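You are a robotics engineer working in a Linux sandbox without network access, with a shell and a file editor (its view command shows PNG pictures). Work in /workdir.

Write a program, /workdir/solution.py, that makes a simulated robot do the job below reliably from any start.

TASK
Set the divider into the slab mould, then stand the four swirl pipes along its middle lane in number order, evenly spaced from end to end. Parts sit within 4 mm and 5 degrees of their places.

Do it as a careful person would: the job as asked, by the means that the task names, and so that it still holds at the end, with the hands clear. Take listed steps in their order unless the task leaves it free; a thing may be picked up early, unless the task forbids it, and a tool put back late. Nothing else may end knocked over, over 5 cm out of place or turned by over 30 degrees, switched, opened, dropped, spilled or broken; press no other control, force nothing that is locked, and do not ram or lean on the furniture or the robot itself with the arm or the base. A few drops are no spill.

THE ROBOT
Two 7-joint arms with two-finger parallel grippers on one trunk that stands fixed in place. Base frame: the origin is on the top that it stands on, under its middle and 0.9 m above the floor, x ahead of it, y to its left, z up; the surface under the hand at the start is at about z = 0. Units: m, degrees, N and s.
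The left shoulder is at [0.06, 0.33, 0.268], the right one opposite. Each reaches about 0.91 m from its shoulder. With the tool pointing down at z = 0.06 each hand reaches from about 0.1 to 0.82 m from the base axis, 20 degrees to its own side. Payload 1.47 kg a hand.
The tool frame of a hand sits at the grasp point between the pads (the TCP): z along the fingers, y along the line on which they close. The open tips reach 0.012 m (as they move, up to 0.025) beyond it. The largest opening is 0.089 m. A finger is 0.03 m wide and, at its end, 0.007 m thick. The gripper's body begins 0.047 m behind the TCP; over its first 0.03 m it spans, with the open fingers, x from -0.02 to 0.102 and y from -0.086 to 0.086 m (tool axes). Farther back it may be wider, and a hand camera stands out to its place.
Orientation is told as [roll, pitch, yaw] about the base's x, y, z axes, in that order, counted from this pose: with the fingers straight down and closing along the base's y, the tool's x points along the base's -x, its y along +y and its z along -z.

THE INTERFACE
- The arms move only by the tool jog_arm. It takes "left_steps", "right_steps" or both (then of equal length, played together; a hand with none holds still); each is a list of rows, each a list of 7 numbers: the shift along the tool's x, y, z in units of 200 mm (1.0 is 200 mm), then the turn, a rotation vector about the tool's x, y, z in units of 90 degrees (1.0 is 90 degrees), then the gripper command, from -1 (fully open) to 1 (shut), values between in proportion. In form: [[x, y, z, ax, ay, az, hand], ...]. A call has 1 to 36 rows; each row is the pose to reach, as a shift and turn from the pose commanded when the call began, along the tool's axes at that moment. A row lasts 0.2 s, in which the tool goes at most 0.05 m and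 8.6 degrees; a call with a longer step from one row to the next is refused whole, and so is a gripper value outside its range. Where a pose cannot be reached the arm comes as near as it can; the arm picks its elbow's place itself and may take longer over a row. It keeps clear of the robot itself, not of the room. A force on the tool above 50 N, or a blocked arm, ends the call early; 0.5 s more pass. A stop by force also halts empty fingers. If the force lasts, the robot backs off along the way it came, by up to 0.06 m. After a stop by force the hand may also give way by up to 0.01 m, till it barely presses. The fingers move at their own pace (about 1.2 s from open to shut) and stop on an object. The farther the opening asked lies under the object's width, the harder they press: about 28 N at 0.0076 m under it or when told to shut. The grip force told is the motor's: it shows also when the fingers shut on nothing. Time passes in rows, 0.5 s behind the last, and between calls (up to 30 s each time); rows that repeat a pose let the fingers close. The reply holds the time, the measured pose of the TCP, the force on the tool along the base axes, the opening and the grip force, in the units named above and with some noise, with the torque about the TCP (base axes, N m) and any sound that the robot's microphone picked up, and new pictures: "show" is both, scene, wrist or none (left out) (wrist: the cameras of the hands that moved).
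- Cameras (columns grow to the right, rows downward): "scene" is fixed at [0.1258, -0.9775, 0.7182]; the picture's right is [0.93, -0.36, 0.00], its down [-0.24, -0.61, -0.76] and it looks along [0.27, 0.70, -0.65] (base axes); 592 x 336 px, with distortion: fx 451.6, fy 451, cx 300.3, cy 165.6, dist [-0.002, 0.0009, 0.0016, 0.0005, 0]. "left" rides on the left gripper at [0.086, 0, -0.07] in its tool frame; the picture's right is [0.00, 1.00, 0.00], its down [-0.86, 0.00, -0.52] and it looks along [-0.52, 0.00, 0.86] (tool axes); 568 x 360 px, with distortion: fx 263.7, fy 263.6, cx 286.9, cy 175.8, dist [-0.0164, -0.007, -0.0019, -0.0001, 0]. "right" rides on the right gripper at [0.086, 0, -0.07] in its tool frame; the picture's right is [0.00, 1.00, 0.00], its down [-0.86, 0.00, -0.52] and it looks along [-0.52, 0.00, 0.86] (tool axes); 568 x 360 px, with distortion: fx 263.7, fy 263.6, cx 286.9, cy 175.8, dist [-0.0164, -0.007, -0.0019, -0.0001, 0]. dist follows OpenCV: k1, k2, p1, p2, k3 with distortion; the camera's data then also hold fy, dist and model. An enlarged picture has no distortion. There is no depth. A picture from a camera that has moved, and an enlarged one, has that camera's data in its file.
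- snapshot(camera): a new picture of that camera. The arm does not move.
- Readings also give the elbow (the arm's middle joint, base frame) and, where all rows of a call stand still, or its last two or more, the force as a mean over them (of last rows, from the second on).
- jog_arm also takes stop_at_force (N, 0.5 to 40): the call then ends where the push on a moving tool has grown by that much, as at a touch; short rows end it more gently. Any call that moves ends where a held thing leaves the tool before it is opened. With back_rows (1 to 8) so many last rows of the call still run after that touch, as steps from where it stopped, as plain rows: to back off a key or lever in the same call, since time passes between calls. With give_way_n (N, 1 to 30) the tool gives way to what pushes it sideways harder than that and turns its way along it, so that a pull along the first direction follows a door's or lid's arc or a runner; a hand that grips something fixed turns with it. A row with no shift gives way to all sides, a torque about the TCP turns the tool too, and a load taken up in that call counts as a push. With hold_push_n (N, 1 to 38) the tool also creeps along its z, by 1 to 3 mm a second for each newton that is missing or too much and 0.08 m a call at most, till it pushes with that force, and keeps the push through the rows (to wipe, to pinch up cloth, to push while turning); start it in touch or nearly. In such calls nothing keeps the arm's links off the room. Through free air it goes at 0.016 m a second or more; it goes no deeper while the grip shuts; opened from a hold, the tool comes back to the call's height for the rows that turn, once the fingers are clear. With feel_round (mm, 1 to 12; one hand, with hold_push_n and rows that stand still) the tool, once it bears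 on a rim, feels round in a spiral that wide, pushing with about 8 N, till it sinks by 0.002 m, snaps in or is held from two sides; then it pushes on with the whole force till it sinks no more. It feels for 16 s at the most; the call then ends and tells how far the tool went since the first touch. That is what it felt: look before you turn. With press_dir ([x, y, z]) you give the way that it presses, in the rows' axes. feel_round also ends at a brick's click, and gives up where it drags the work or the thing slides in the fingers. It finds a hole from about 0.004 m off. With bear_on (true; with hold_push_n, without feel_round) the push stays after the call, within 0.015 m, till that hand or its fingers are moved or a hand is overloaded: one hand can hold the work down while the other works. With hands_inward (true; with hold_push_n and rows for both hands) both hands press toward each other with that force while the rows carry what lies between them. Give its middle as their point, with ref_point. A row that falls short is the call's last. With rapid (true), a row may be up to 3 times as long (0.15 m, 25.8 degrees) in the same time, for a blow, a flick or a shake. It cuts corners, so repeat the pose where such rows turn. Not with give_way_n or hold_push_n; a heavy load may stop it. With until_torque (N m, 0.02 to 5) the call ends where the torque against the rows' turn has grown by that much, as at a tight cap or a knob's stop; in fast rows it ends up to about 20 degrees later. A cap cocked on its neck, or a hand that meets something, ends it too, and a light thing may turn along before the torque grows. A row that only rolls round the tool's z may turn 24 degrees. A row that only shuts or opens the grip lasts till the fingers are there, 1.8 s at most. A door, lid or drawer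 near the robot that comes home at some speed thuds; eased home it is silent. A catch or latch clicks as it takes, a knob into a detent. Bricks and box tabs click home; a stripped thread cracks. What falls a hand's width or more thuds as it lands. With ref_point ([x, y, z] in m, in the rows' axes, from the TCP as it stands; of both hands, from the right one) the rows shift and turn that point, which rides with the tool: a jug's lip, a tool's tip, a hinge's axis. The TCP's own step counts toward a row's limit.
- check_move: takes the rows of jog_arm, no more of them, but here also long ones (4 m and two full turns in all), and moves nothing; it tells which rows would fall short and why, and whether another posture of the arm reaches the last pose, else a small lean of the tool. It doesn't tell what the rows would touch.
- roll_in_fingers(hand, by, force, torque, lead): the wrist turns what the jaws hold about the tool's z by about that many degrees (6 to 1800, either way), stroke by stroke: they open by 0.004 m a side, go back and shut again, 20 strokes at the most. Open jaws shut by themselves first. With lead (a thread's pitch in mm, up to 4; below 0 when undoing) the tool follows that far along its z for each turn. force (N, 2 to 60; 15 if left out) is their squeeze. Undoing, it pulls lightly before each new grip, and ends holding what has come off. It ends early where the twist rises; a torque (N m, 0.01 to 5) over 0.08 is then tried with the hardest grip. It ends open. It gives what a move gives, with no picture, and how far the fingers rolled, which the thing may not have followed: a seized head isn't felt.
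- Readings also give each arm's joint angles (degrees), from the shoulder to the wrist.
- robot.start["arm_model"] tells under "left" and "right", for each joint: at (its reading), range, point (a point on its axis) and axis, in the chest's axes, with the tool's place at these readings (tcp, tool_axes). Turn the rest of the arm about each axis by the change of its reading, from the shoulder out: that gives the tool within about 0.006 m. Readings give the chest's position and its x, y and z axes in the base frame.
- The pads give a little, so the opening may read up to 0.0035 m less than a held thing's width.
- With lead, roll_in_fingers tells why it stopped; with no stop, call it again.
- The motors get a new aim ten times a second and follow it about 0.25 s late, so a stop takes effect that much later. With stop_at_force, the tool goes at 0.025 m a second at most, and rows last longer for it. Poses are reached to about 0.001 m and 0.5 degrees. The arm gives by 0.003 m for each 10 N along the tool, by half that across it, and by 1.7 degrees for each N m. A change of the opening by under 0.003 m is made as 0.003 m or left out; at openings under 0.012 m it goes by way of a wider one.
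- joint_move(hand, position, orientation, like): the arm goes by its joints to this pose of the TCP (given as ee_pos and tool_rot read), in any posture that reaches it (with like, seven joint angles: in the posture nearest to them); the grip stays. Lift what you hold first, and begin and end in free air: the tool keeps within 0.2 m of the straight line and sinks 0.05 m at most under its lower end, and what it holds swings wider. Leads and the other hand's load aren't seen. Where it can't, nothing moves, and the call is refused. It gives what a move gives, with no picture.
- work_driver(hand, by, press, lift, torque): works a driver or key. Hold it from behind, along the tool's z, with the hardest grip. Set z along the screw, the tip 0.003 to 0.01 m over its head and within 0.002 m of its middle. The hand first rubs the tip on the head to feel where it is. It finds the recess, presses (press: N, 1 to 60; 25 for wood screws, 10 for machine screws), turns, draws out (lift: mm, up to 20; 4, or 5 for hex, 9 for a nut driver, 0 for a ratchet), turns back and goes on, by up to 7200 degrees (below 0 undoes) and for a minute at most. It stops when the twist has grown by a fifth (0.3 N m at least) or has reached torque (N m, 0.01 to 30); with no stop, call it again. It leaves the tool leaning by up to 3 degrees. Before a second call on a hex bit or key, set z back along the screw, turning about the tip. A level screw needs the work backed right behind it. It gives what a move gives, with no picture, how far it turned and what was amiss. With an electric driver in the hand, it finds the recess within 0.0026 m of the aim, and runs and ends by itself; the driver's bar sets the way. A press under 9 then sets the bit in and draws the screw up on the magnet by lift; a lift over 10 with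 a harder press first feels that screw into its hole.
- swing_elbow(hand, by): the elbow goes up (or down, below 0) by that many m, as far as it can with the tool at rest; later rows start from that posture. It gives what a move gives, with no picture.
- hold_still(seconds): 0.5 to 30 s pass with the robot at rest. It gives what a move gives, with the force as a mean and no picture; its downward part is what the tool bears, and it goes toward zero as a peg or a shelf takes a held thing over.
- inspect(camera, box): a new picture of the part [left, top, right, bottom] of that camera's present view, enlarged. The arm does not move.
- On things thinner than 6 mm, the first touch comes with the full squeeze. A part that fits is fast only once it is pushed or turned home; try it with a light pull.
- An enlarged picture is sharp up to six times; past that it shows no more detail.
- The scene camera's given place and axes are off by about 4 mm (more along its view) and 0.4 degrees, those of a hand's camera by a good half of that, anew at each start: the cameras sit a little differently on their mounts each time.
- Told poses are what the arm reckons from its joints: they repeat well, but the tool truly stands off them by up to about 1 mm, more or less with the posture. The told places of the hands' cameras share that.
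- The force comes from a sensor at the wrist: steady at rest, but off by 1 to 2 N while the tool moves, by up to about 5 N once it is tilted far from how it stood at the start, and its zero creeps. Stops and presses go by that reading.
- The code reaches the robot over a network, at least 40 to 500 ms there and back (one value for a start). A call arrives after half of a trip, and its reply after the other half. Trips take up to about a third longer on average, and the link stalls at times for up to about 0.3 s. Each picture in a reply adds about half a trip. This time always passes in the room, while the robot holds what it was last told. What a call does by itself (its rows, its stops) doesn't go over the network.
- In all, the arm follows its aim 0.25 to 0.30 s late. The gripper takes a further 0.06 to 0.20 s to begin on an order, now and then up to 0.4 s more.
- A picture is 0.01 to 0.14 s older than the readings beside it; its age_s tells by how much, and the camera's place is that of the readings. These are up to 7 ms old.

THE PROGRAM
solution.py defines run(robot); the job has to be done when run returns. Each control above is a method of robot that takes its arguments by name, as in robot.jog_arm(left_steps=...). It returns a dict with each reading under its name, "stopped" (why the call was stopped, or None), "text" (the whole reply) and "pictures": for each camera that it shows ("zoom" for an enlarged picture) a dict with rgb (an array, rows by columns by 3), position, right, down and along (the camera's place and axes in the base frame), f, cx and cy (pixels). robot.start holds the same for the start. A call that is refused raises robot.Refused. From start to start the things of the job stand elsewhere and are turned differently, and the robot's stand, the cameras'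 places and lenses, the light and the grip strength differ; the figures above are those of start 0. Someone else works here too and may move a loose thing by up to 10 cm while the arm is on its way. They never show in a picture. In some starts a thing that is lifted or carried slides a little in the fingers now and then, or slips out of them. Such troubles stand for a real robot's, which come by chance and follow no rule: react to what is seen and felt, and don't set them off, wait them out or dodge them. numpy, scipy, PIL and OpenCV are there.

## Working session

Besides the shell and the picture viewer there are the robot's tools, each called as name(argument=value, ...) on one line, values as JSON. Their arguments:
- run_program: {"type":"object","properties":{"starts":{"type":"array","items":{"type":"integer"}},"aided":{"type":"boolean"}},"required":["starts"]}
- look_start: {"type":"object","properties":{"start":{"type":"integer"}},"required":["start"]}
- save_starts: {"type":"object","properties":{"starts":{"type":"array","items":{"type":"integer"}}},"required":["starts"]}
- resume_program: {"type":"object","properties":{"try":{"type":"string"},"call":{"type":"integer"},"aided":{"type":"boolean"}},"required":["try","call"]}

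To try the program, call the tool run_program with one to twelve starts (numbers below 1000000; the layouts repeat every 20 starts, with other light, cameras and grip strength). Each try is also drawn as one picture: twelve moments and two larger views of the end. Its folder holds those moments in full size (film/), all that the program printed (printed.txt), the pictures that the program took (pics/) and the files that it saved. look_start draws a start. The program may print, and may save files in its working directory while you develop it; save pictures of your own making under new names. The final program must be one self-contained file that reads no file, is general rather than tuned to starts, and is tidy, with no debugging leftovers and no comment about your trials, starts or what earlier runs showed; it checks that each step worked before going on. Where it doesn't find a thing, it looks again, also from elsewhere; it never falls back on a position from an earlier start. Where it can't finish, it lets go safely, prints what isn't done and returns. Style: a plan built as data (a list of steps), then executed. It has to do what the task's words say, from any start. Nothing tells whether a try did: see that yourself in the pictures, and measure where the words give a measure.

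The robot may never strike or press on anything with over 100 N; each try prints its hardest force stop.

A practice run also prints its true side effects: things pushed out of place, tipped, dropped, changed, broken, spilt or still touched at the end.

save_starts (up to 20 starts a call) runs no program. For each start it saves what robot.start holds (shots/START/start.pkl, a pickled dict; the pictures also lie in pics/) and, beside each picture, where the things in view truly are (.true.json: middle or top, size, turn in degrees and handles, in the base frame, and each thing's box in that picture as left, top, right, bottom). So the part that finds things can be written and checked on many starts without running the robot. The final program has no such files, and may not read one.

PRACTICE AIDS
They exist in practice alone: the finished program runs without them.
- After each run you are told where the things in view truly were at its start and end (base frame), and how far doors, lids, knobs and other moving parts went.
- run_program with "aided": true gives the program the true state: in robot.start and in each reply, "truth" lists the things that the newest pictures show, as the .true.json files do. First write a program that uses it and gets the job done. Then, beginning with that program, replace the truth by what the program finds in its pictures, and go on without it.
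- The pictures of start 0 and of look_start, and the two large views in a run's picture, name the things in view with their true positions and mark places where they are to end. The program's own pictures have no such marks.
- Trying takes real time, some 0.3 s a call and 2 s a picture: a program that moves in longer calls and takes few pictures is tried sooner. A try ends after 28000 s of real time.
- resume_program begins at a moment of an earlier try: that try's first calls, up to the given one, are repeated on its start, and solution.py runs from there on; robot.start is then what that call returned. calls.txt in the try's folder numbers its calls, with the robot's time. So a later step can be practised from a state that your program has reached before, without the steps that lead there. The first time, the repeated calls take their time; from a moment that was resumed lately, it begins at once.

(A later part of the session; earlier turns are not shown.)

run_program(starts=[26,27,28,29,30,31], aided=true)

```text
start 26: the program ran to its end; ended at 615 s after 397 calls; force stops 0; side effects: none; picture: runs/020_start26/film.png
truly, at the start (base frame, m): mould divider middle [0.522, -0.565, 0.05], turned -90.0 degrees; swirl pipe middle [0.468, -0.382, 0.055], turned -105.0 degrees; swirl pipe middle [0.537, -0.362, 0.055], turned -93.0 degrees; swirl pipe middle [0.612, -0.298, 0.055], turned -97.0 degrees; swirl pipe middle [0.704, -0.38, 0.055], turned 129.0 degrees; silicone spatula middle [0.433, 0.092, 0.108], turned 130.0 degrees; spray head middle [0.265, -0.165, 0.149], slid to -0.0 (shut 0.0, open 0.007); mixing bowl middle [0.405, 0.146, 0.076], turned -41.0 degrees; lye jug middle [0.46, -0.228, 0.068], turned 110.0 degrees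; slab mould middle [0.315, -0.45, 0.039], turned -90.0 degrees; alcohol spray middle [0.265, -0.165, 0.067], turned -90.0 degrees; white work mat middle [0.524, 0.155, 0.001], turned -90.0 degrees; bamboo swirl stick middle [0.31, -0.665, 0.004], turned -2.0 degrees; fragrance jar middle [0.672, 0.19, 0.046], turned -78.0 degrees
truly, at the end (base frame, m): mould divider middle [0.316, -0.449, 0.061], turned -90.0 degrees; swirl pipe middle [0.315, -0.356, 0.066], turned -91.0 degrees; swirl pipe middle [0.316, -0.418, 0.066], turned -90.0 degrees; swirl pipe middle [0.315, -0.479, 0.066], turned -90.0 degrees; swirl pipe middle [0.316, -0.541, 0.066], turned -89.0 degrees; slab mould middle [0.315, -0.45, 0.039], turned -90.0 degrees; spray head middle [0.265, -0.165, 0.149], slid to -0.0 (shut 0.0, open 0.007); lye jug middle [0.46, -0.228, 0.068], turned 110.0 degrees; bamboo swirl stick middle [0.31, -0.665, 0.004], turned -2.0 degrees; silicone spatula middle [0.433, 0.092, 0.108], turned 130.0 degrees; alcohol spray middle [0.265, -0.165, 0.067], turned -90.0 degrees; mixing bowl middle [0.405, 0.146, 0.076], turned -41.0 degrees; white work mat middle [0.524, 0.155, 0.001], turned -90.0 degrees
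truly, parts that move: spray head slides from 0 (shut) to 7 (open) mm: -0 at the start, -0 to -0 on the way, -0 at the end; dial turns from 0 (shut) to 355 (open) degrees: 0 at the start, 0 to 0 on the way, 0 at the end
topple: TOPPLED 1
FLIPPED
Done.
clock 615 cpu 28 calls 397

start 27: the program ran to its end; ended at 2883 s after 1310 calls; force stops 0; side effects: none; picture: runs/020_start27/film.png
truly, at the start (base frame, m): mould divider middle [0.472, -0.565, 0.05], turned -90.0 degrees; swirl pipe middle [0.424, -0.382, 0.055], turned -92.0 degrees; swirl pipe middle [0.498, -0.4, 0.055], turned -84.0 degrees; swirl pipe middle [0.559, -0.242, 0.055], turned -61.0 degrees; swirl pipe middle [0.711, -0.373, 0.055], turned -153.0 degrees; silicone spatula middle [0.383, 0.092, 0.108], turned 130.0 degrees; slab mould middle [0.265, -0.45, 0.039], turned -90.0 degrees; lye jug middle [0.41, -0.228, 0.068], turned 110.0 degrees; mixing bowl middle [0.355, 0.146, 0.076], turned -41.0 degrees; white work mat middle [0.474, 0.155, 0.001], turned -90.0 degrees; bamboo swirl stick middle [0.26, -0.665, 0.004], turned -2.0 degrees; fragrance jar middle [0.622, 0.19, 0.046], turned -78.0 degrees; mould lid middle [0.678, -0.585, 0.016], turned -90.0 degrees; jar lid middle [0.65, -0.235, 0.007], turned -90.0 degrees; dial middle [0.735, -0.245, 0.048], turned to 0.0 degrees (shut 0.0, open 355.0); kitchen timer middle [0.735, -0.245, 0.017], turned -80.0 degrees
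truly, at the end (base frame, m): mould divider middle [0.266, -0.45, 0.061], turned -90.0 degrees; swirl pipe middle [0.486, -0.287, 0.021], turned 114.0 degrees; swirl pipe middle [0.586, -0.323, 0.021], turned 77.0 degrees; swirl pipe middle [0.267, -0.481, 0.066], turned -91.0 degrees; swirl pipe middle [0.266, -0.542, 0.066], turned -90.0 degrees; slab mould middle [0.265, -0.45, 0.039], turned -90.0 degrees; spray head middle [0.215, -0.165, 0.149], slid to -0.0 (shut 0.0, open 0.007); lye jug middle [0.407, -0.227, 0.068], turned 106.0 degrees; bamboo swirl stick middle [0.26, -0.665, 0.004], turned -2.0 degrees; silicone spatula middle [0.383, 0.092, 0.108], turned 130.0 degrees; alcohol spray middle [0.215, -0.165, 0.067], turned -90.0 degrees; mixing bowl middle [0.355, 0.146, 0.076], turned -41.0 degrees; white work mat middle [0.474, 0.155, 0.001], turned -90.0 degrees
truly, parts that move: dial turns from 0 (shut) to 355 (open) degrees: 0 at the start, 0 to 0 on the way, 0 at the end; spray head slides from 0 (shut) to 7 (open) mm: -0 at the start, -0 to -0 on the way, -0 at the end
om at the pipe
stand pipe 1 in the middle lane: the hand has no room at the pipe
stand pipe 1 in the middle lane: the hand has no room at the pipe
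stand pipe 1 in the middle lane: the hand has no room at the pipe
stand pipe 1 in the middle lane: the hand has no room at the pipe
stand pipe 1 in the middle lane: the hand has no room at the pipe
stand pipe 1 in the middle lane: the hand has no room at the pipe
stand pipe 2 in the middle lane: the fingertips do not reach the pipe
stand pipe 2 in the middle lane: the hand has no room at the pipe
stand pipe 2 in the middle lane: the hand has no room at the pipe
stand pipe 2 in the middle lane: the hand has no room at the pipe
stand pipe 2 in the middle lane: the hand has no room at the pipe
stand pipe 2 in the middle lane: the hand has no room at the pipe
stand pipe 2 in the middle lane: the hand has no room at the pipe
stand pipe 2 in the middle lane: the hand has no room at the pipe
stand pipe 2 in the middle lane: the hand has no room at the pipe
stand pipe 2 in the middle lane: the hand has no room at the pipe
stand pipe 1 in the middle lane: the hand has no room at the pipe
stand pipe 1 in the middle lane: the hand has no room at the pipe
stand pipe 1 in the middle lane: the hand has no room at the pipe
stand pipe 1 in the middle lane: the hand has no room at the pipe
stand pipe 1 in the middle lane: the hand has no room at the pipe
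stand pipe 1 in the middle lane: the hand has no room at the pipe
stand pipe 1 in the middle lane: the hand has no room at the pipe
stand pipe 1 in the middle lane: the hand has no room at the pipe
stand pipe 1 in the middle lane: the hand has no room at the pipe
stand pipe 1 in the middle lane: the hand has no room at the pipe
stand pipe 2 in the middle lane: the hand has no room at the pipe
stand pipe 2 in the middle lane: the hand has no room at the pipe
stand pipe 2 in the middle lane: the hand has no room at the pipe
stand pipe 2 in the middle lane: the hand has no room at the pipe
stand pipe 2 in the middle lane: the hand has no room at the pipe
stand pipe 2 in the middle lane: the hand has no room at the pipe
stand pipe 2 in the middle lane: the hand has no room at the pipe
stand pipe 2 in the middle lane: the hand has no room at the pipe
stand pipe 2 in the middle lane: the hand has no room at the pipe
stand pipe 2 in the middle lane: the hand has no room at the pipe
Not done: stand pipe 1 in the middle lane; stand pipe 2 in the middle lane
clock 2882 cpu 155 calls 1310

start 28: the program ran to its end; ended at 1633 s after 817 calls; force stops 0; side effects: none; picture: runs/020_start28/film.png
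truly, at the start (base frame, m): mould divider middle [0.472, -0.565, 0.05], turned -90.0 degrees; swirl pipe middle [0.42, -0.355, 0.055], turned -97.0 degrees; swirl pipe middle [0.487, -0.398, 0.055], turned -87.0 degrees; swirl pipe middle [0.547, -0.294, 0.055], turned -55.0 degrees; swirl pipe middle [0.663, -0.361, 0.055], turned 25.0 degrees; silicone spatula middle [0.383, 0.092, 0.108], turned 130.0 degrees; spray head middle [0.215, -0.165, 0.149], slid to -0.0 (shut 0.0, open 0.007); lye jug middle [0.41, -0.228, 0.068], turned 110.0 degrees; mixing bowl middle [0.355, 0.146, 0.076], turned -41.0 degrees; alcohol spray middle [0.215, -0.165, 0.067], turned -90.0 degrees; slab mould middle [0.265, -0.45, 0.039], turned -90.0 degrees; white work mat middle [0.475, 0.155, 0.001], turned -91.0 degrees; fragrance jar middle [0.622, 0.19, 0.046], turned -78.0 degrees; jar lid middle [0.65, -0.235, 0.007], turned -90.0 degrees
truly, at the end (base frame, m): mould divider middle [0.266, -0.45, 0.061], turned -90.0 degrees; swirl pipe middle [0.266, -0.357, 0.066], turned -91.0 degrees; swirl pipe middle [0.265, -0.419, 0.066], turned -91.0 degrees; swirl pipe middle [0.266, -0.48, 0.066], turned -90.0 degrees; swirl pipe middle [0.265, -0.542, 0.066], turned -91.0 degrees; slab mould middle [0.265, -0.45, 0.039], turned -90.0 degrees; spray head middle [0.215, -0.165, 0.149], slid to -0.0 (shut 0.0, open 0.007); lye jug middle [0.41, -0.228, 0.068], turned 110.0 degrees; silicone spatula middle [0.383, 0.092, 0.108], turned 130.0 degrees; alcohol spray middle [0.215, -0.165, 0.067], turned -90.0 degrees; mixing bowl middle [0.355, 0.146, 0.076], turned -41.0 degrees; white work mat middle [0.475, 0.155, 0.001], turned -91.0 degrees; cup of gold colourant middle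 [0.362, 0.473, 0.029], turned -90.0 degrees; gold-taped pouring jug middle [0.23, 0.486, 0.058], turned -12.0 degrees
truly, parts that move: spray head slides from 0 (shut) to 7 (open) mm: -0 at the start, -0 to -0 on the way, -0 at the end; dial turns from 0 (shut) to 355 (open) degrees: 0 at the start, 0 to 0 on the way, 0 at the end
topple: TOPPLED 1
FLIPPED
stand pipe 1 in the middle lane: the hand has no room at the pipe
stand pipe 1 in the middle lane: the hand has no room at the pipe
stand pipe 1 in the middle lane: the hand has no room at the pipe
stand pipe 1 in the middle lane: the hand has no room at the pipe
stand pipe 1 in the middle lane: the hand has no room at the pipe
stand pipe 1 in the middle lane: the hand has no room at the pipe
stand pipe 1 in the middle lane: the hand has no room at the pipe
stand pipe 1 in the middle lane: the hand has no room at the pipe
stand pipe 1 in the middle lane: the hand has no room at the pipe
stand pipe 1 in the middle lane: the hand has no room at the pipe
Done.
clock 1631 cpu 98 calls 817

start 29: the program ran to its end; ended at 1800 s after 1137 calls; force stops 0; side effects: none; picture: runs/020_start29/film.png
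truly, at the start (base frame, m): mould divider middle [0.472, -0.565, 0.05], turned -90.0 degrees; swirl pipe middle [0.419, -0.349, 0.055], turned -96.0 degrees; swirl pipe middle [0.486, -0.394, 0.055], turned -93.0 degrees; swirl pipe middle [0.555, -0.336, 0.055], turned -67.0 degrees; swirl pipe middle [0.653, -0.363, 0.055], turned 52.0 degrees; spray head middle [0.215, -0.165, 0.149], slid to -0.0 (shut 0.0, open 0.007); silicone spatula middle [0.383, 0.092, 0.108], turned 130.0 degrees; alcohol spray middle [0.215, -0.165, 0.067], turned -90.0 degrees; slab mould middle [0.265, -0.45, 0.039], turned -90.0 degrees; mixing bowl middle [0.355, 0.146, 0.076], turned -41.0 degrees; lye jug middle [0.41, -0.228, 0.068], turned 110.0 degrees; bamboo swirl stick middle [0.26, -0.665, 0.004], turned -2.0 degrees; white work mat middle [0.475, 0.155, 0.001], turned -91.0 degrees
truly, at the end (base frame, m): mould divider middle [0.266, -0.451, 0.061], turned -90.0 degrees; swirl pipe middle [0.266, -0.359, 0.066], turned -90.0 degrees; swirl pipe middle [0.266, -0.42, 0.066], turned -90.0 degrees; swirl pipe middle [0.265, -0.481, 0.066], turned -91.0 degrees; swirl pipe middle [0.265, -0.542, 0.066], turned -91.0 degrees; slab mould middle [0.265, -0.45, 0.039], turned -90.0 degrees; spray head middle [0.215, -0.165, 0.149], slid to -0.0 (shut 0.0, open 0.007); lye jug middle [0.401, -0.231, 0.068], turned 114.0 degrees; bamboo swirl stick middle [0.26, -0.665, 0.004], turned -2.0 degrees; silicone spatula middle [0.383, 0.092, 0.108], turned 130.0 degrees; alcohol spray middle [0.215, -0.165, 0.067], turned -90.0 degrees; mixing bowl middle [0.355, 0.146, 0.076], turned -41.0 degrees; white work mat middle [0.475, 0.155, 0.001], turned -91.0 degrees; cup of gold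 colourant middle [0.362, 0.473, 0.029], turned -90.0 degrees
truly, parts that move: spray head slides from 0 (shut) to 7 (open) mm: -0 at the start, -0 to -0 on the way, -0 at the end; dial turns from 0 (shut) to 355 (open) degrees: 0 at the start, 0 to 0 on the way, 0 at the end
set the divider into the mould: the divider is no longer where it was
topple: TOPPLED 1
FLIPPED
stand pipe 1 in the middle lane: the hand has no room at the pipe
stand pipe 1 in the middle lane: the hand has no room at the pipe
stand pipe 1 in the middle lane: the hand has no room at the pipe
stand pipe 1 in the middle lane: the hand has no room at the pipe
stand pipe 1 in the middle lane: the hand has no room at the pipe
stand pipe 1 in the middle lane: the hand has no room at the pipe
stand pipe 1 in the middle lane: the hand has no room at the pipe
stand pipe 1 in the middle lane: the hand has no room at the pipe
stand pipe 1 in the middle lane: the hand has no room at the pipe
stand pipe 1 in the middle lane: the hand has no room at the pipe
stand pipe 1 in the middle lane: it is not to be found
stand pipe 1 in the middle lane: it is not to be found
stand pipe 1 in the middle lane: it is not to be found
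stand pipe 1 in the middle lane: the fingertips do not reach the pipe
Done.
clock 1799 cpu 144 calls 1137

start 30: the program ran to its end; ended at 2925 s after 2291 calls; force stops 0; side effects: none; picture: runs/020_start30/film.png
truly, at the start (base frame, m): mould divider middle [0.472, -0.565, 0.05], turned -90.0 degrees; swirl pipe middle [0.426, -0.375, 0.055], turned -92.0 degrees; swirl pipe middle [0.487, -0.362, 0.055], turned -93.0 degrees; swirl pipe middle [0.562, -0.304, 0.055], turned -103.0 degrees; swirl pipe middle [0.58, -0.213, 0.055], turned -140.0 degrees; slab mould middle [0.265, -0.45, 0.039], turned -90.0 degrees; silicone spatula middle [0.383, 0.092, 0.108], turned 130.0 degrees; lye jug middle [0.41, -0.228, 0.068], turned 110.0 degrees; spray head middle [0.215, -0.165, 0.149], slid to -0.0 (shut 0.0, open 0.007); bamboo swirl stick middle [0.26, -0.665, 0.004], turned -2.0 degrees; mixing bowl middle [0.355, 0.146, 0.076], turned -41.0 degrees; alcohol spray middle [0.215, -0.165, 0.067], turned -90.0 degrees; white work mat middle [0.474, 0.155, 0.001], turned -90.0 degrees; jar lid middle [0.65, -0.235, 0.007], turned -90.0 degrees; dial middle [0.735, -0.245, 0.048], turned to 0.0 degrees (shut 0.0, open 355.0); fragrance jar middle [0.622, 0.19, 0.046], turned -78.0 degrees
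truly, at the end (base frame, m): mould divider middle [0.265, -0.45, 0.061], turned -90.0 degrees; swirl pipe middle [0.403, -0.321, 0.054], turned -99.0 degrees; swirl pipe middle [0.265, -0.419, 0.066], turned -91.0 degrees; swirl pipe middle [0.266, -0.481, 0.066], turned -91.0 degrees; swirl pipe middle [0.58, -0.213, 0.055], turned -140.0 degrees; silicone spatula middle [0.383, 0.092, 0.108], turned 130.0 degrees; mixing bowl middle [0.355, 0.146, 0.076], turned -41.0 degrees; slab mould middle [0.265, -0.45, 0.039], turned -90.0 degrees; bamboo swirl stick middle [0.26, -0.665, 0.004], turned -2.0 degrees; white work mat middle [0.474, 0.155, 0.001], turned -90.0 degrees; lye jug middle [0.41, -0.228, 0.068], turned 110.0 degrees
truly, parts that move: spray head slides from 0 (shut) to 7 (open) mm: -0 at the start, -0 to -0 on the way, -0 at the end; dial turns from 0 (shut) to 355 (open) degrees: 0 at the start, 0 to 0 on the way, 0 at the end
topple: TOPPLED 1
stand pipe 1 in the middle lane: it is not to be found
stand pipe 1 in the middle lane: it is not to be found
stand pipe 1 in the middle lane: it is not to be found
stand pipe 1 in the middle lane: it is not to be found
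stand pipe 1 in the middle lane: it is not to be found
stand pipe 1 in the middle lane: it is not to be found
stand pipe 1 in the middle lane: it is not to be found
stand pipe 1 in the middle lane: it is not to be found
stand pipe 1 in the middle lane: it is not to be found
stand pipe 1 in the middle lane: it is not to be found
stand pipe 2 in the middle lane: it slipped out of the fingers
stand pipe 4 in the middle lane: it is not to be found
stand pipe 4 in the middle lane: it is not to be found
stand pipe 4 in the middle lane: it is not to be found
stand pipe 4 in the middle lane: it is not to be found
stand pipe 4 in the middle lane: it is not to be found
stand pipe 4 in the middle lane: it is not to be found
stand pipe 4 in the middle lane: it is not to be found
stand pipe 4 in the middle lane: it is not to be found
stand pipe 4 in the middle lane: it is not to be found
stand pipe 4 in the middle lane: it is not to be found
stand pipe 1 in the middle lane: it is not to be found
stand pipe 1 in the middle lane: it is not to be found
stand pipe 1 in the middle lane: it is not to be found
stand pipe 1 in the middle lane: it is not to be found
stand pipe 1 in the middle lane: it is not to be found
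stand pipe 1 in the middle lane: it is not to be found
stand pipe 1 in the middle lane: it is not to be found
stand pipe 1 in the middle lane: it is not to be found
stand pipe 1 in the middle lane: it is not to be found
stand pipe 1 in the middle lane: it is not to be found
stand pipe 4 in the middle lane: it is not to be found
stand pipe 4 in the middle lane: it is not to be found
stand pipe 4 in the middle lane: it is not to be found
stand pipe 4 in the middle lane: it is not to be found
stand pipe 4 in the middle lane: it is not to be found
stand pipe 4 in the middle lane: it is not to be found
stand pipe 4 in the middle lane: it is not to be found
stand pipe 4 in the middle lane: it is not to be found
stand pipe 4 in the middle lane: it is not to be found
stand pipe 4 in the middle lane: it is not to be found
Not done: stand pipe 1 in the middle lane; stand pipe 4 in the middle lane
clock 2925 cpu 456 calls 2291

start 31: the program ran to its end; ended at 1286 s after 796 calls; force stops 0; side effects: alcohol tipped; alcohol was pushed out of place; picture: runs/020_start31/film.png
truly, at the start (base frame, m): mould divider middle [0.522, -0.615, 0.05], turned -90.0 degrees; swirl pipe middle [0.348, -0.298, 0.055], turned -73.0 degrees; swirl pipe middle [0.463, -0.439, 0.055], turned -92.0 degrees; swirl pipe middle [0.625, -0.432, 0.055], turned -80.0 degrees; swirl pipe middle [0.615, -0.258, 0.055], turned 133.0 degrees; silicone spatula middle [0.433, 0.042, 0.108], turned 130.0 degrees; spray head middle [0.265, -0.215, 0.149], slid to -0.0 (shut 0.0, open 0.007); mixing bowl middle [0.405, 0.096, 0.076], turned -41.0 degrees; slab mould middle [0.315, -0.5, 0.039], turned -90.0 degrees; alcohol spray middle [0.265, -0.215, 0.067], turned -90.0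 degrees; lye jug middle [0.46, -0.278, 0.068], turned 110.0 degrees; white work mat middle [0.525, 0.105, 0.001], turned -91.0 degrees; bamboo swirl stick middle [0.31, -0.715, 0.004], turned -2.0 degrees
truly, at the end (base frame, m): mould divider middle [0.316, -0.5, 0.061], turned -90.0 degrees; swirl pipe middle [0.379, -0.263, 0.021], turned 172.0 degrees; swirl pipe middle [0.316, -0.469, 0.066], turned -90.0 degrees; swirl pipe middle [0.315, -0.532, 0.066], turned -91.0 degrees; swirl pipe middle [0.316, -0.591, 0.066], turned -91.0 degrees; slab mould middle [0.315, -0.5, 0.039], turned -90.0 degrees; bamboo swirl stick middle [0.31, -0.715, 0.004], turned -2.0 degrees; lye jug middle [0.46, -0.278, 0.068], turned 110.0 degrees; silicone spatula middle [0.433, 0.042, 0.108], turned 130.0 degrees; mixing bowl middle [0.405, 0.096, 0.076], turned -41.0 degrees; alcohol spray middle [0.419, -0.171, 0.024], turned -84.0 degrees; spray head middle [0.5, -0.162, 0.023], slid to -0.0 (shut 0.0, open 0.007)
truly, parts that move: spray head slides from 0 (shut) to 7 (open) mm: -0 at the start, -0 to -0 on the way, -0 at the end; dial turns from 0 (shut) to 355 (open) degrees: 0 at the start, 0 to 0 on the way, 0 at the end
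topple: TOPPLED 1
FLIPPED
stand pipe 1 in the middle lane: the fingertips do not reach the pipe
stand pipe 1 in the middle lane: the fingertips do not reach the pipe
stand pipe 1 in the middle lane: the fingertips do not reach the pipe
stand pipe 1 in the middle lane: the fingertips do not reach the pipe
stand pipe 1 in the middle lane: the fingertips do not reach the pipe
stand pipe 1 in the middle lane: the fingertips do not reach the pipe
stand pipe 1 in the middle lane: the fingertips do not reach the pipe
stand pipe 1 in the middle lane: the fingertips do not reach the pipe
stand pipe 1 in the middle lane: the hand has no room at the pipe
stand pipe 1 in the middle lane: the hand has no room at the pipe
stand pipe 2 in the middle lane: it slipped out of the fingers
stand pipe 1 in the middle lane: the hand has no room at the pipe
stand pipe 1 in the middle lane: the hand has no room at the pipe
stand pipe 1 in the middle lane: it is not to be found
stand pipe 1 in the middle lane: the hand has no room at the pipe
stand pipe 1 in the middle lane: the hand has no room at the pipe
stand pipe 1 in the middle lane: the hand has no room at the pipe
stand pipe 1 in the middle lane: it is not to be found
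stand pipe 1 in the middle lane: the hand has no room at the pipe
stand pipe 1 in the middle lane: the hand has no room at the pipe
stand pipe 1 in the middle lane: the hand has no room at the pipe
Not done: stand pipe 1 in the middle lane
clock 1285 cpu 113 calls 796
```

View /workdir/runs/020_start30/film.png

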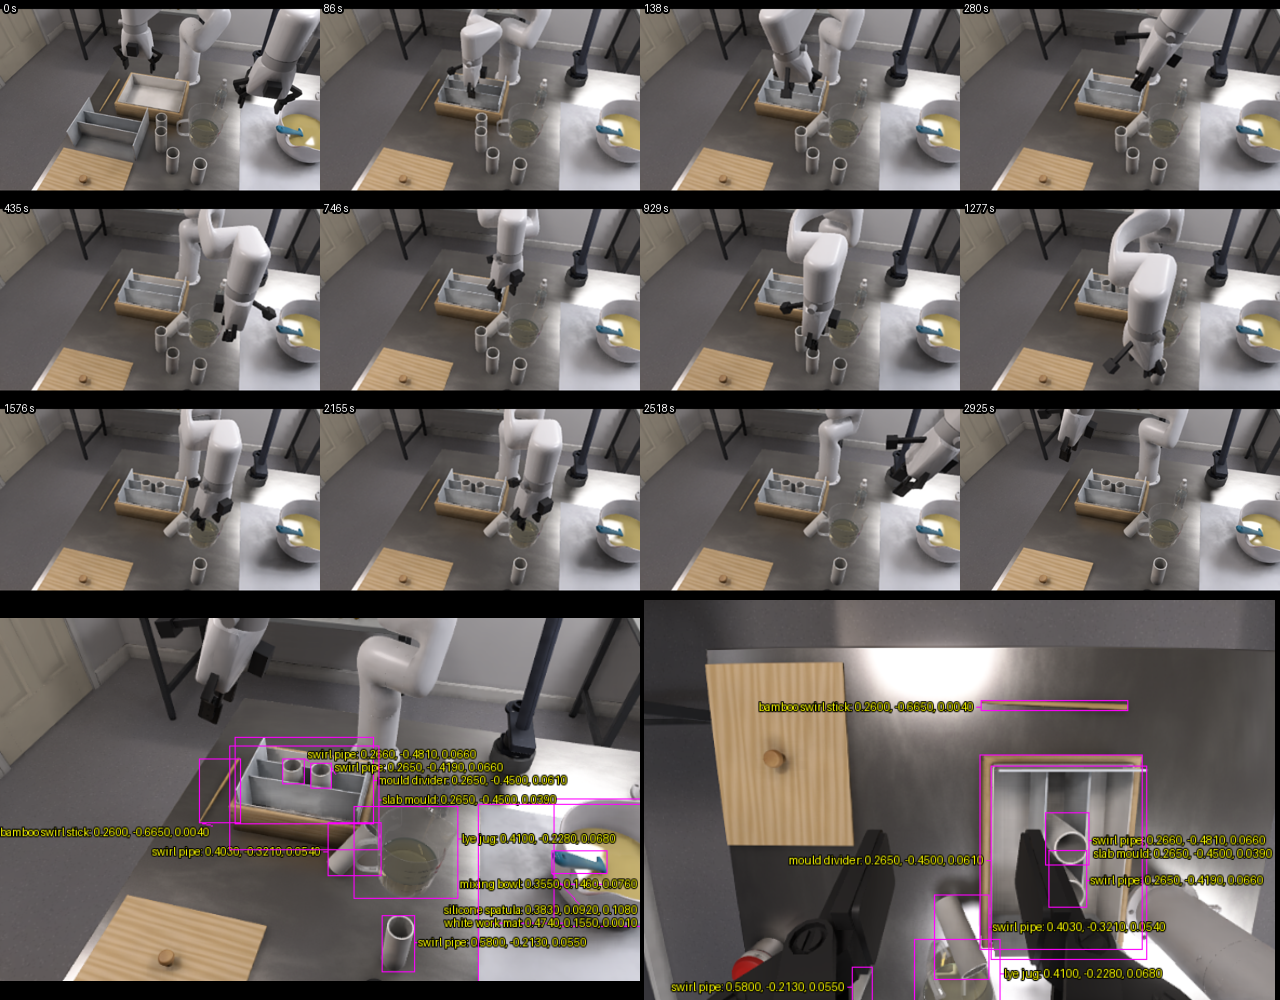

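```bash
cd /workdir && cat dev/brief.py dev/show.py; grep -n "recover\|stand_up\|roll_clear\|STOP\|SOUND" runs/020_start30/trace.txt | head -20; grep -n "read" runs/020_start30/trace.txt | head -50
```

```text
import sys,re
lo=int(sys.argv[2]) if len(sys.argv)>2 else 0; hi=int(sys.argv[3]) if len(sys.argv)>3 else 9999; last=None
for l in open('runs/%s/trace.txt'%sys.argv[1]):
    n=int(l[1:l.index(' ',l.index('[')+1+len(l[1:])-len(l[1:].lstrip()))]) if l.startswith('[') else 0
    if not lo<=n<=hi or re.search(r'locate|let_go|find_pipes<|measure<|fit watch|read .* None',l): continue
    l=re.sub(r'\s+',' ',l.strip()); l=re.sub(r'stopped in row \d+ \(right hand\): ','',l); l=re.sub(r'^\[ ?(\d+) [\d.]+\]',r'\1',l)
    print(l[:140],end=' | ' if len(l)<45 else '\n')
from load import *
def marked(v,part,others,sc):
    im=cv2.resize(v.rgb,None,fx=sc,fy=sc,interpolation=cv2.INTER_CUBIC).copy()
    m=match_edges(part,v,0.0012,others)
    if m:
        miss,px=misses(m,part.pose); ok=(m.clarity>.5)&(np.abs(miss)<np.maximum(0.0007,1.5*px))
        for p,o,f in zip(v.project(carried(part.pose,m.points))[0],ok,m.clarity>.5):
            cv2.circle(im,tuple(np.round((p+0.5)*sc-0.5).astype(int)),1,(0,255,0) if o else (255,0,0) if f else (0,80,255),-1)
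    return im
if __name__=='__main__':
  sc=float(sys.argv[1]); cols=int(sys.argv[2]); ims=[]
  for a in sys.argv[3:]:
    if '_' in a: s,log,fits,V=load_run('runs/'+a); continue
    n=int(a.rstrip('rmdp-')); fs=[f for f in fits if f[0]==n and (a.rstrip('-')[-1].isdigit() or f[2][0]==a.rstrip('-')[-1])]
    v=V[n-a.endswith('-')]
    if fs:
        f=max(fs,key=lambda f:f[5]); oth=[KINDS[k](p) for k,p in f[6]]; g=KINDS[f[2]](f[4]); g.support=f[5]
        if os.environ.get('REFIT'): f=[f for f in fs if f[1].startswith('confirm')][0]; oth=[KINDS[k](p) for k,p in f[6]]; g=fit(KINDS[f[2]](f[3]),[v],oth)
        im=marked(v,g,oth,sc); a+=' %.2f'%g.support
    else: im=draw(v,[],[],sc)
    cv2.putText(im,a,(5,20),0,0.7,(255,255,0),2); ims.append(im)
  sheet(ims,cols,'tmp/a.png')
35:[ 46   87.3] STOP stopped in row 1 (right hand): the force on the tool changed by as muc [0.265, -0.4497, 0.0852] [-0.3, 0.0, -2.3]
63:[ 78  134.6] SOUND  the tool's z of: [250.0, -160.0] chest position: [0.0001, 0.0001, 0.2681] chest axes: [[1.0, 0.0, 0.0], [0.0, 1.0, 0.0], [0.0, 0.0, 1.0]] heard: thud
64:[ 79  138.2] recover
201:[134  205.0] recover
342:[191  271.9] recover
478:[244  338.4] recover
616:[300  405.6] recover
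748:[351  470.9] recover
881:[401  535.6] recover
1016:[454  600.7] recover
1153:[507  666.0] recover
1295:[565  733.6] recover
1432:[620  800.0] recover
1578:[688  893.3] STOP stopped in row 7 (right hand): the held thing left the tool; the comma [0.4866, -0.3626, 0.1873] [-1.0, -0.1, 0.4]
1579:[688  893.3] recover
1729:[766  992.4] STOP stopped in row 1 (right hand): the force on the tool changed by as muc [0.2651, -0.4192, 0.1226] [-0.8, -0.3, 0.3]
1749:[794 1025.9] STOP stopped in row 1 (right hand): the force on the tool changed by as muc [0.2657, -0.4811, 0.1236] [-0.8, -0.4, 0.4]
1876:[834 1057.0] recover
2007:[877 1117.9] recover
2145:[927 1180.3] recover
51:[ 60   99.6]   read [ 0.561 -0.304  0.055] 3 yaw 78 lean 0
53:[ 62  101.2]   read [ 0.486 -0.362  0.055] 2 yaw 87 lean 0
55:[ 64  102.8]   read [ 0.579 -0.213  0.055] None yaw 0 lean 0
57:[ 66  109.6]   read [ 0.579 -0.212  0.055] 4 yaw 41 lean 0
59:[ 68  116.5]   read [ 0.425 -0.375  0.055] 1 yaw 89 lean 0
96:[ 95  152.4]   read [ 0.486 -0.362  0.055] 2 yaw 87 lean 0
98:[ 97  154.0]   read [ 0.561 -0.304  0.055] 3 yaw 78 lean 0
122:[105  161.8]   read [ 0.58  -0.213  0.055] None yaw 0 lean 0
124:[107  168.6]   read [ 0.58  -0.213  0.055] None yaw 0 lean 0
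126:[109  174.7]   read [ 0.579 -0.214  0.055] None yaw 0 lean 0
128:[111  177.3]   read [ 0.58  -0.213  0.055] None yaw 0 lean 0
130:[113  180.5]   read [ 0.58  -0.213  0.055] None yaw 0 lean 0
132:[115  186.0]   read [ 0.579 -0.214  0.055] None yaw 0 lean 0
134:[117  190.0]   read [ 0.58  -0.214  0.055] None yaw 0 lean 0
232:[148  218.0]   read [ 0.486 -0.362  0.055] 2 yaw 87 lean 0
234:[150  219.8]   read [ 0.561 -0.304  0.055] 3 yaw 78 lean 0
260:[160  228.1]   read [ 0.58  -0.214  0.055] None yaw 0 lean 0
262:[162  235.0]   read [ 0.58  -0.213  0.055] None yaw 0 lean 0
264:[164  241.0]   read [ 0.579 -0.214  0.055] None yaw 0 lean 0
266:[166  243.7]   read [ 0.579 -0.214  0.055] None yaw 0 lean 0
268:[168  246.9]   read [ 0.58  -0.213  0.055] None yaw 0 lean 0
270:[170  252.3]   read [ 0.579 -0.213  0.055] None yaw 0 lean 0
272:[172  256.5]   read [ 0.58  -0.214  0.055] None yaw 0 lean 0
373:[205  285.4]   read [ 0.486 -0.362  0.055] 2 yaw 87 lean 0
375:[207  287.0]   read [ 0.561 -0.304  0.055] 3 yaw 78 lean 0
400:[216  295.0]   read [ 0.579 -0.213  0.055] None yaw 0 lean 0
402:[218  301.8]   read [ 0.58  -0.213  0.055] None yaw 0 lean 0
404:[220  307.9]   read [ 0.579 -0.213  0.055] None yaw 0 lean 0
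406:[222  310.5]   read [ 0.58  -0.213  0.055] None yaw 0 lean 0
408:[224  313.7]   read [ 0.58  -0.213  0.055] None yaw 0 lean 0
410:[226  319.2]   read [ 0.579 -0.213  0.055] None yaw 0 lean 0
412:[228  323.2]   read [ 0.58  -0.213  0.055] None yaw 0 lean 0
508:[258  351.4]   read [ 0.486 -0.362  0.055] 2 yaw 87 lean 0
510:[260  353.0]   read [ 0.561 -0.304  0.055] 3 yaw 78 lean 0
536:[270  361.5]   read [ 0.579 -0.214  0.055] None yaw -0 lean 0
538:[272  368.4]   read [ 0.579 -0.213  0.055] None yaw 0 lean 0
540:[274  374.4]   read [ 0.579 -0.214  0.055] None yaw 0 lean 0
542:[276  377.0]   read [ 0.579 -0.213  0.055] None yaw 0 lean 0
544:[278  380.3]   read [ 0.58  -0.213  0.055] None yaw 0 lean 0
546:[280  385.7]   read [ 0.579 -0.213  0.055] None yaw 0 lean 0
548:[282  389.8]   read [ 0.58  -0.213  0.055] None yaw 0 lean 0
646:[314  418.4]   read [ 0.486 -0.362  0.055] 2 yaw 87 lean 0
648:[316  420.2]   read [ 0.561 -0.304  0.055] 3 yaw 78 lean 0
671:[324  427.9]   read [ 0.579 -0.213  0.055] None yaw 0 lean 0
673:[326  434.7]   read [ 0.579 -0.213  0.055] None yaw 0 lean 0
675:[328  440.7]   read [ 0.579 -0.214  0.055] None yaw 0 lean 0
677:[330  443.4]   read [ 0.58  -0.213  0.055] None yaw 0 lean 0
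679:[332  446.6]   read [ 0.58  -0.213  0.055] None yaw 0 lean 0
681:[334  452.0]   read [ 0.579 -0.213  0.055] None yaw 0 lean 0
683:[336  456.1]   read [ 0.58  -0.214  0.055] None yaw 0 lean 0
```

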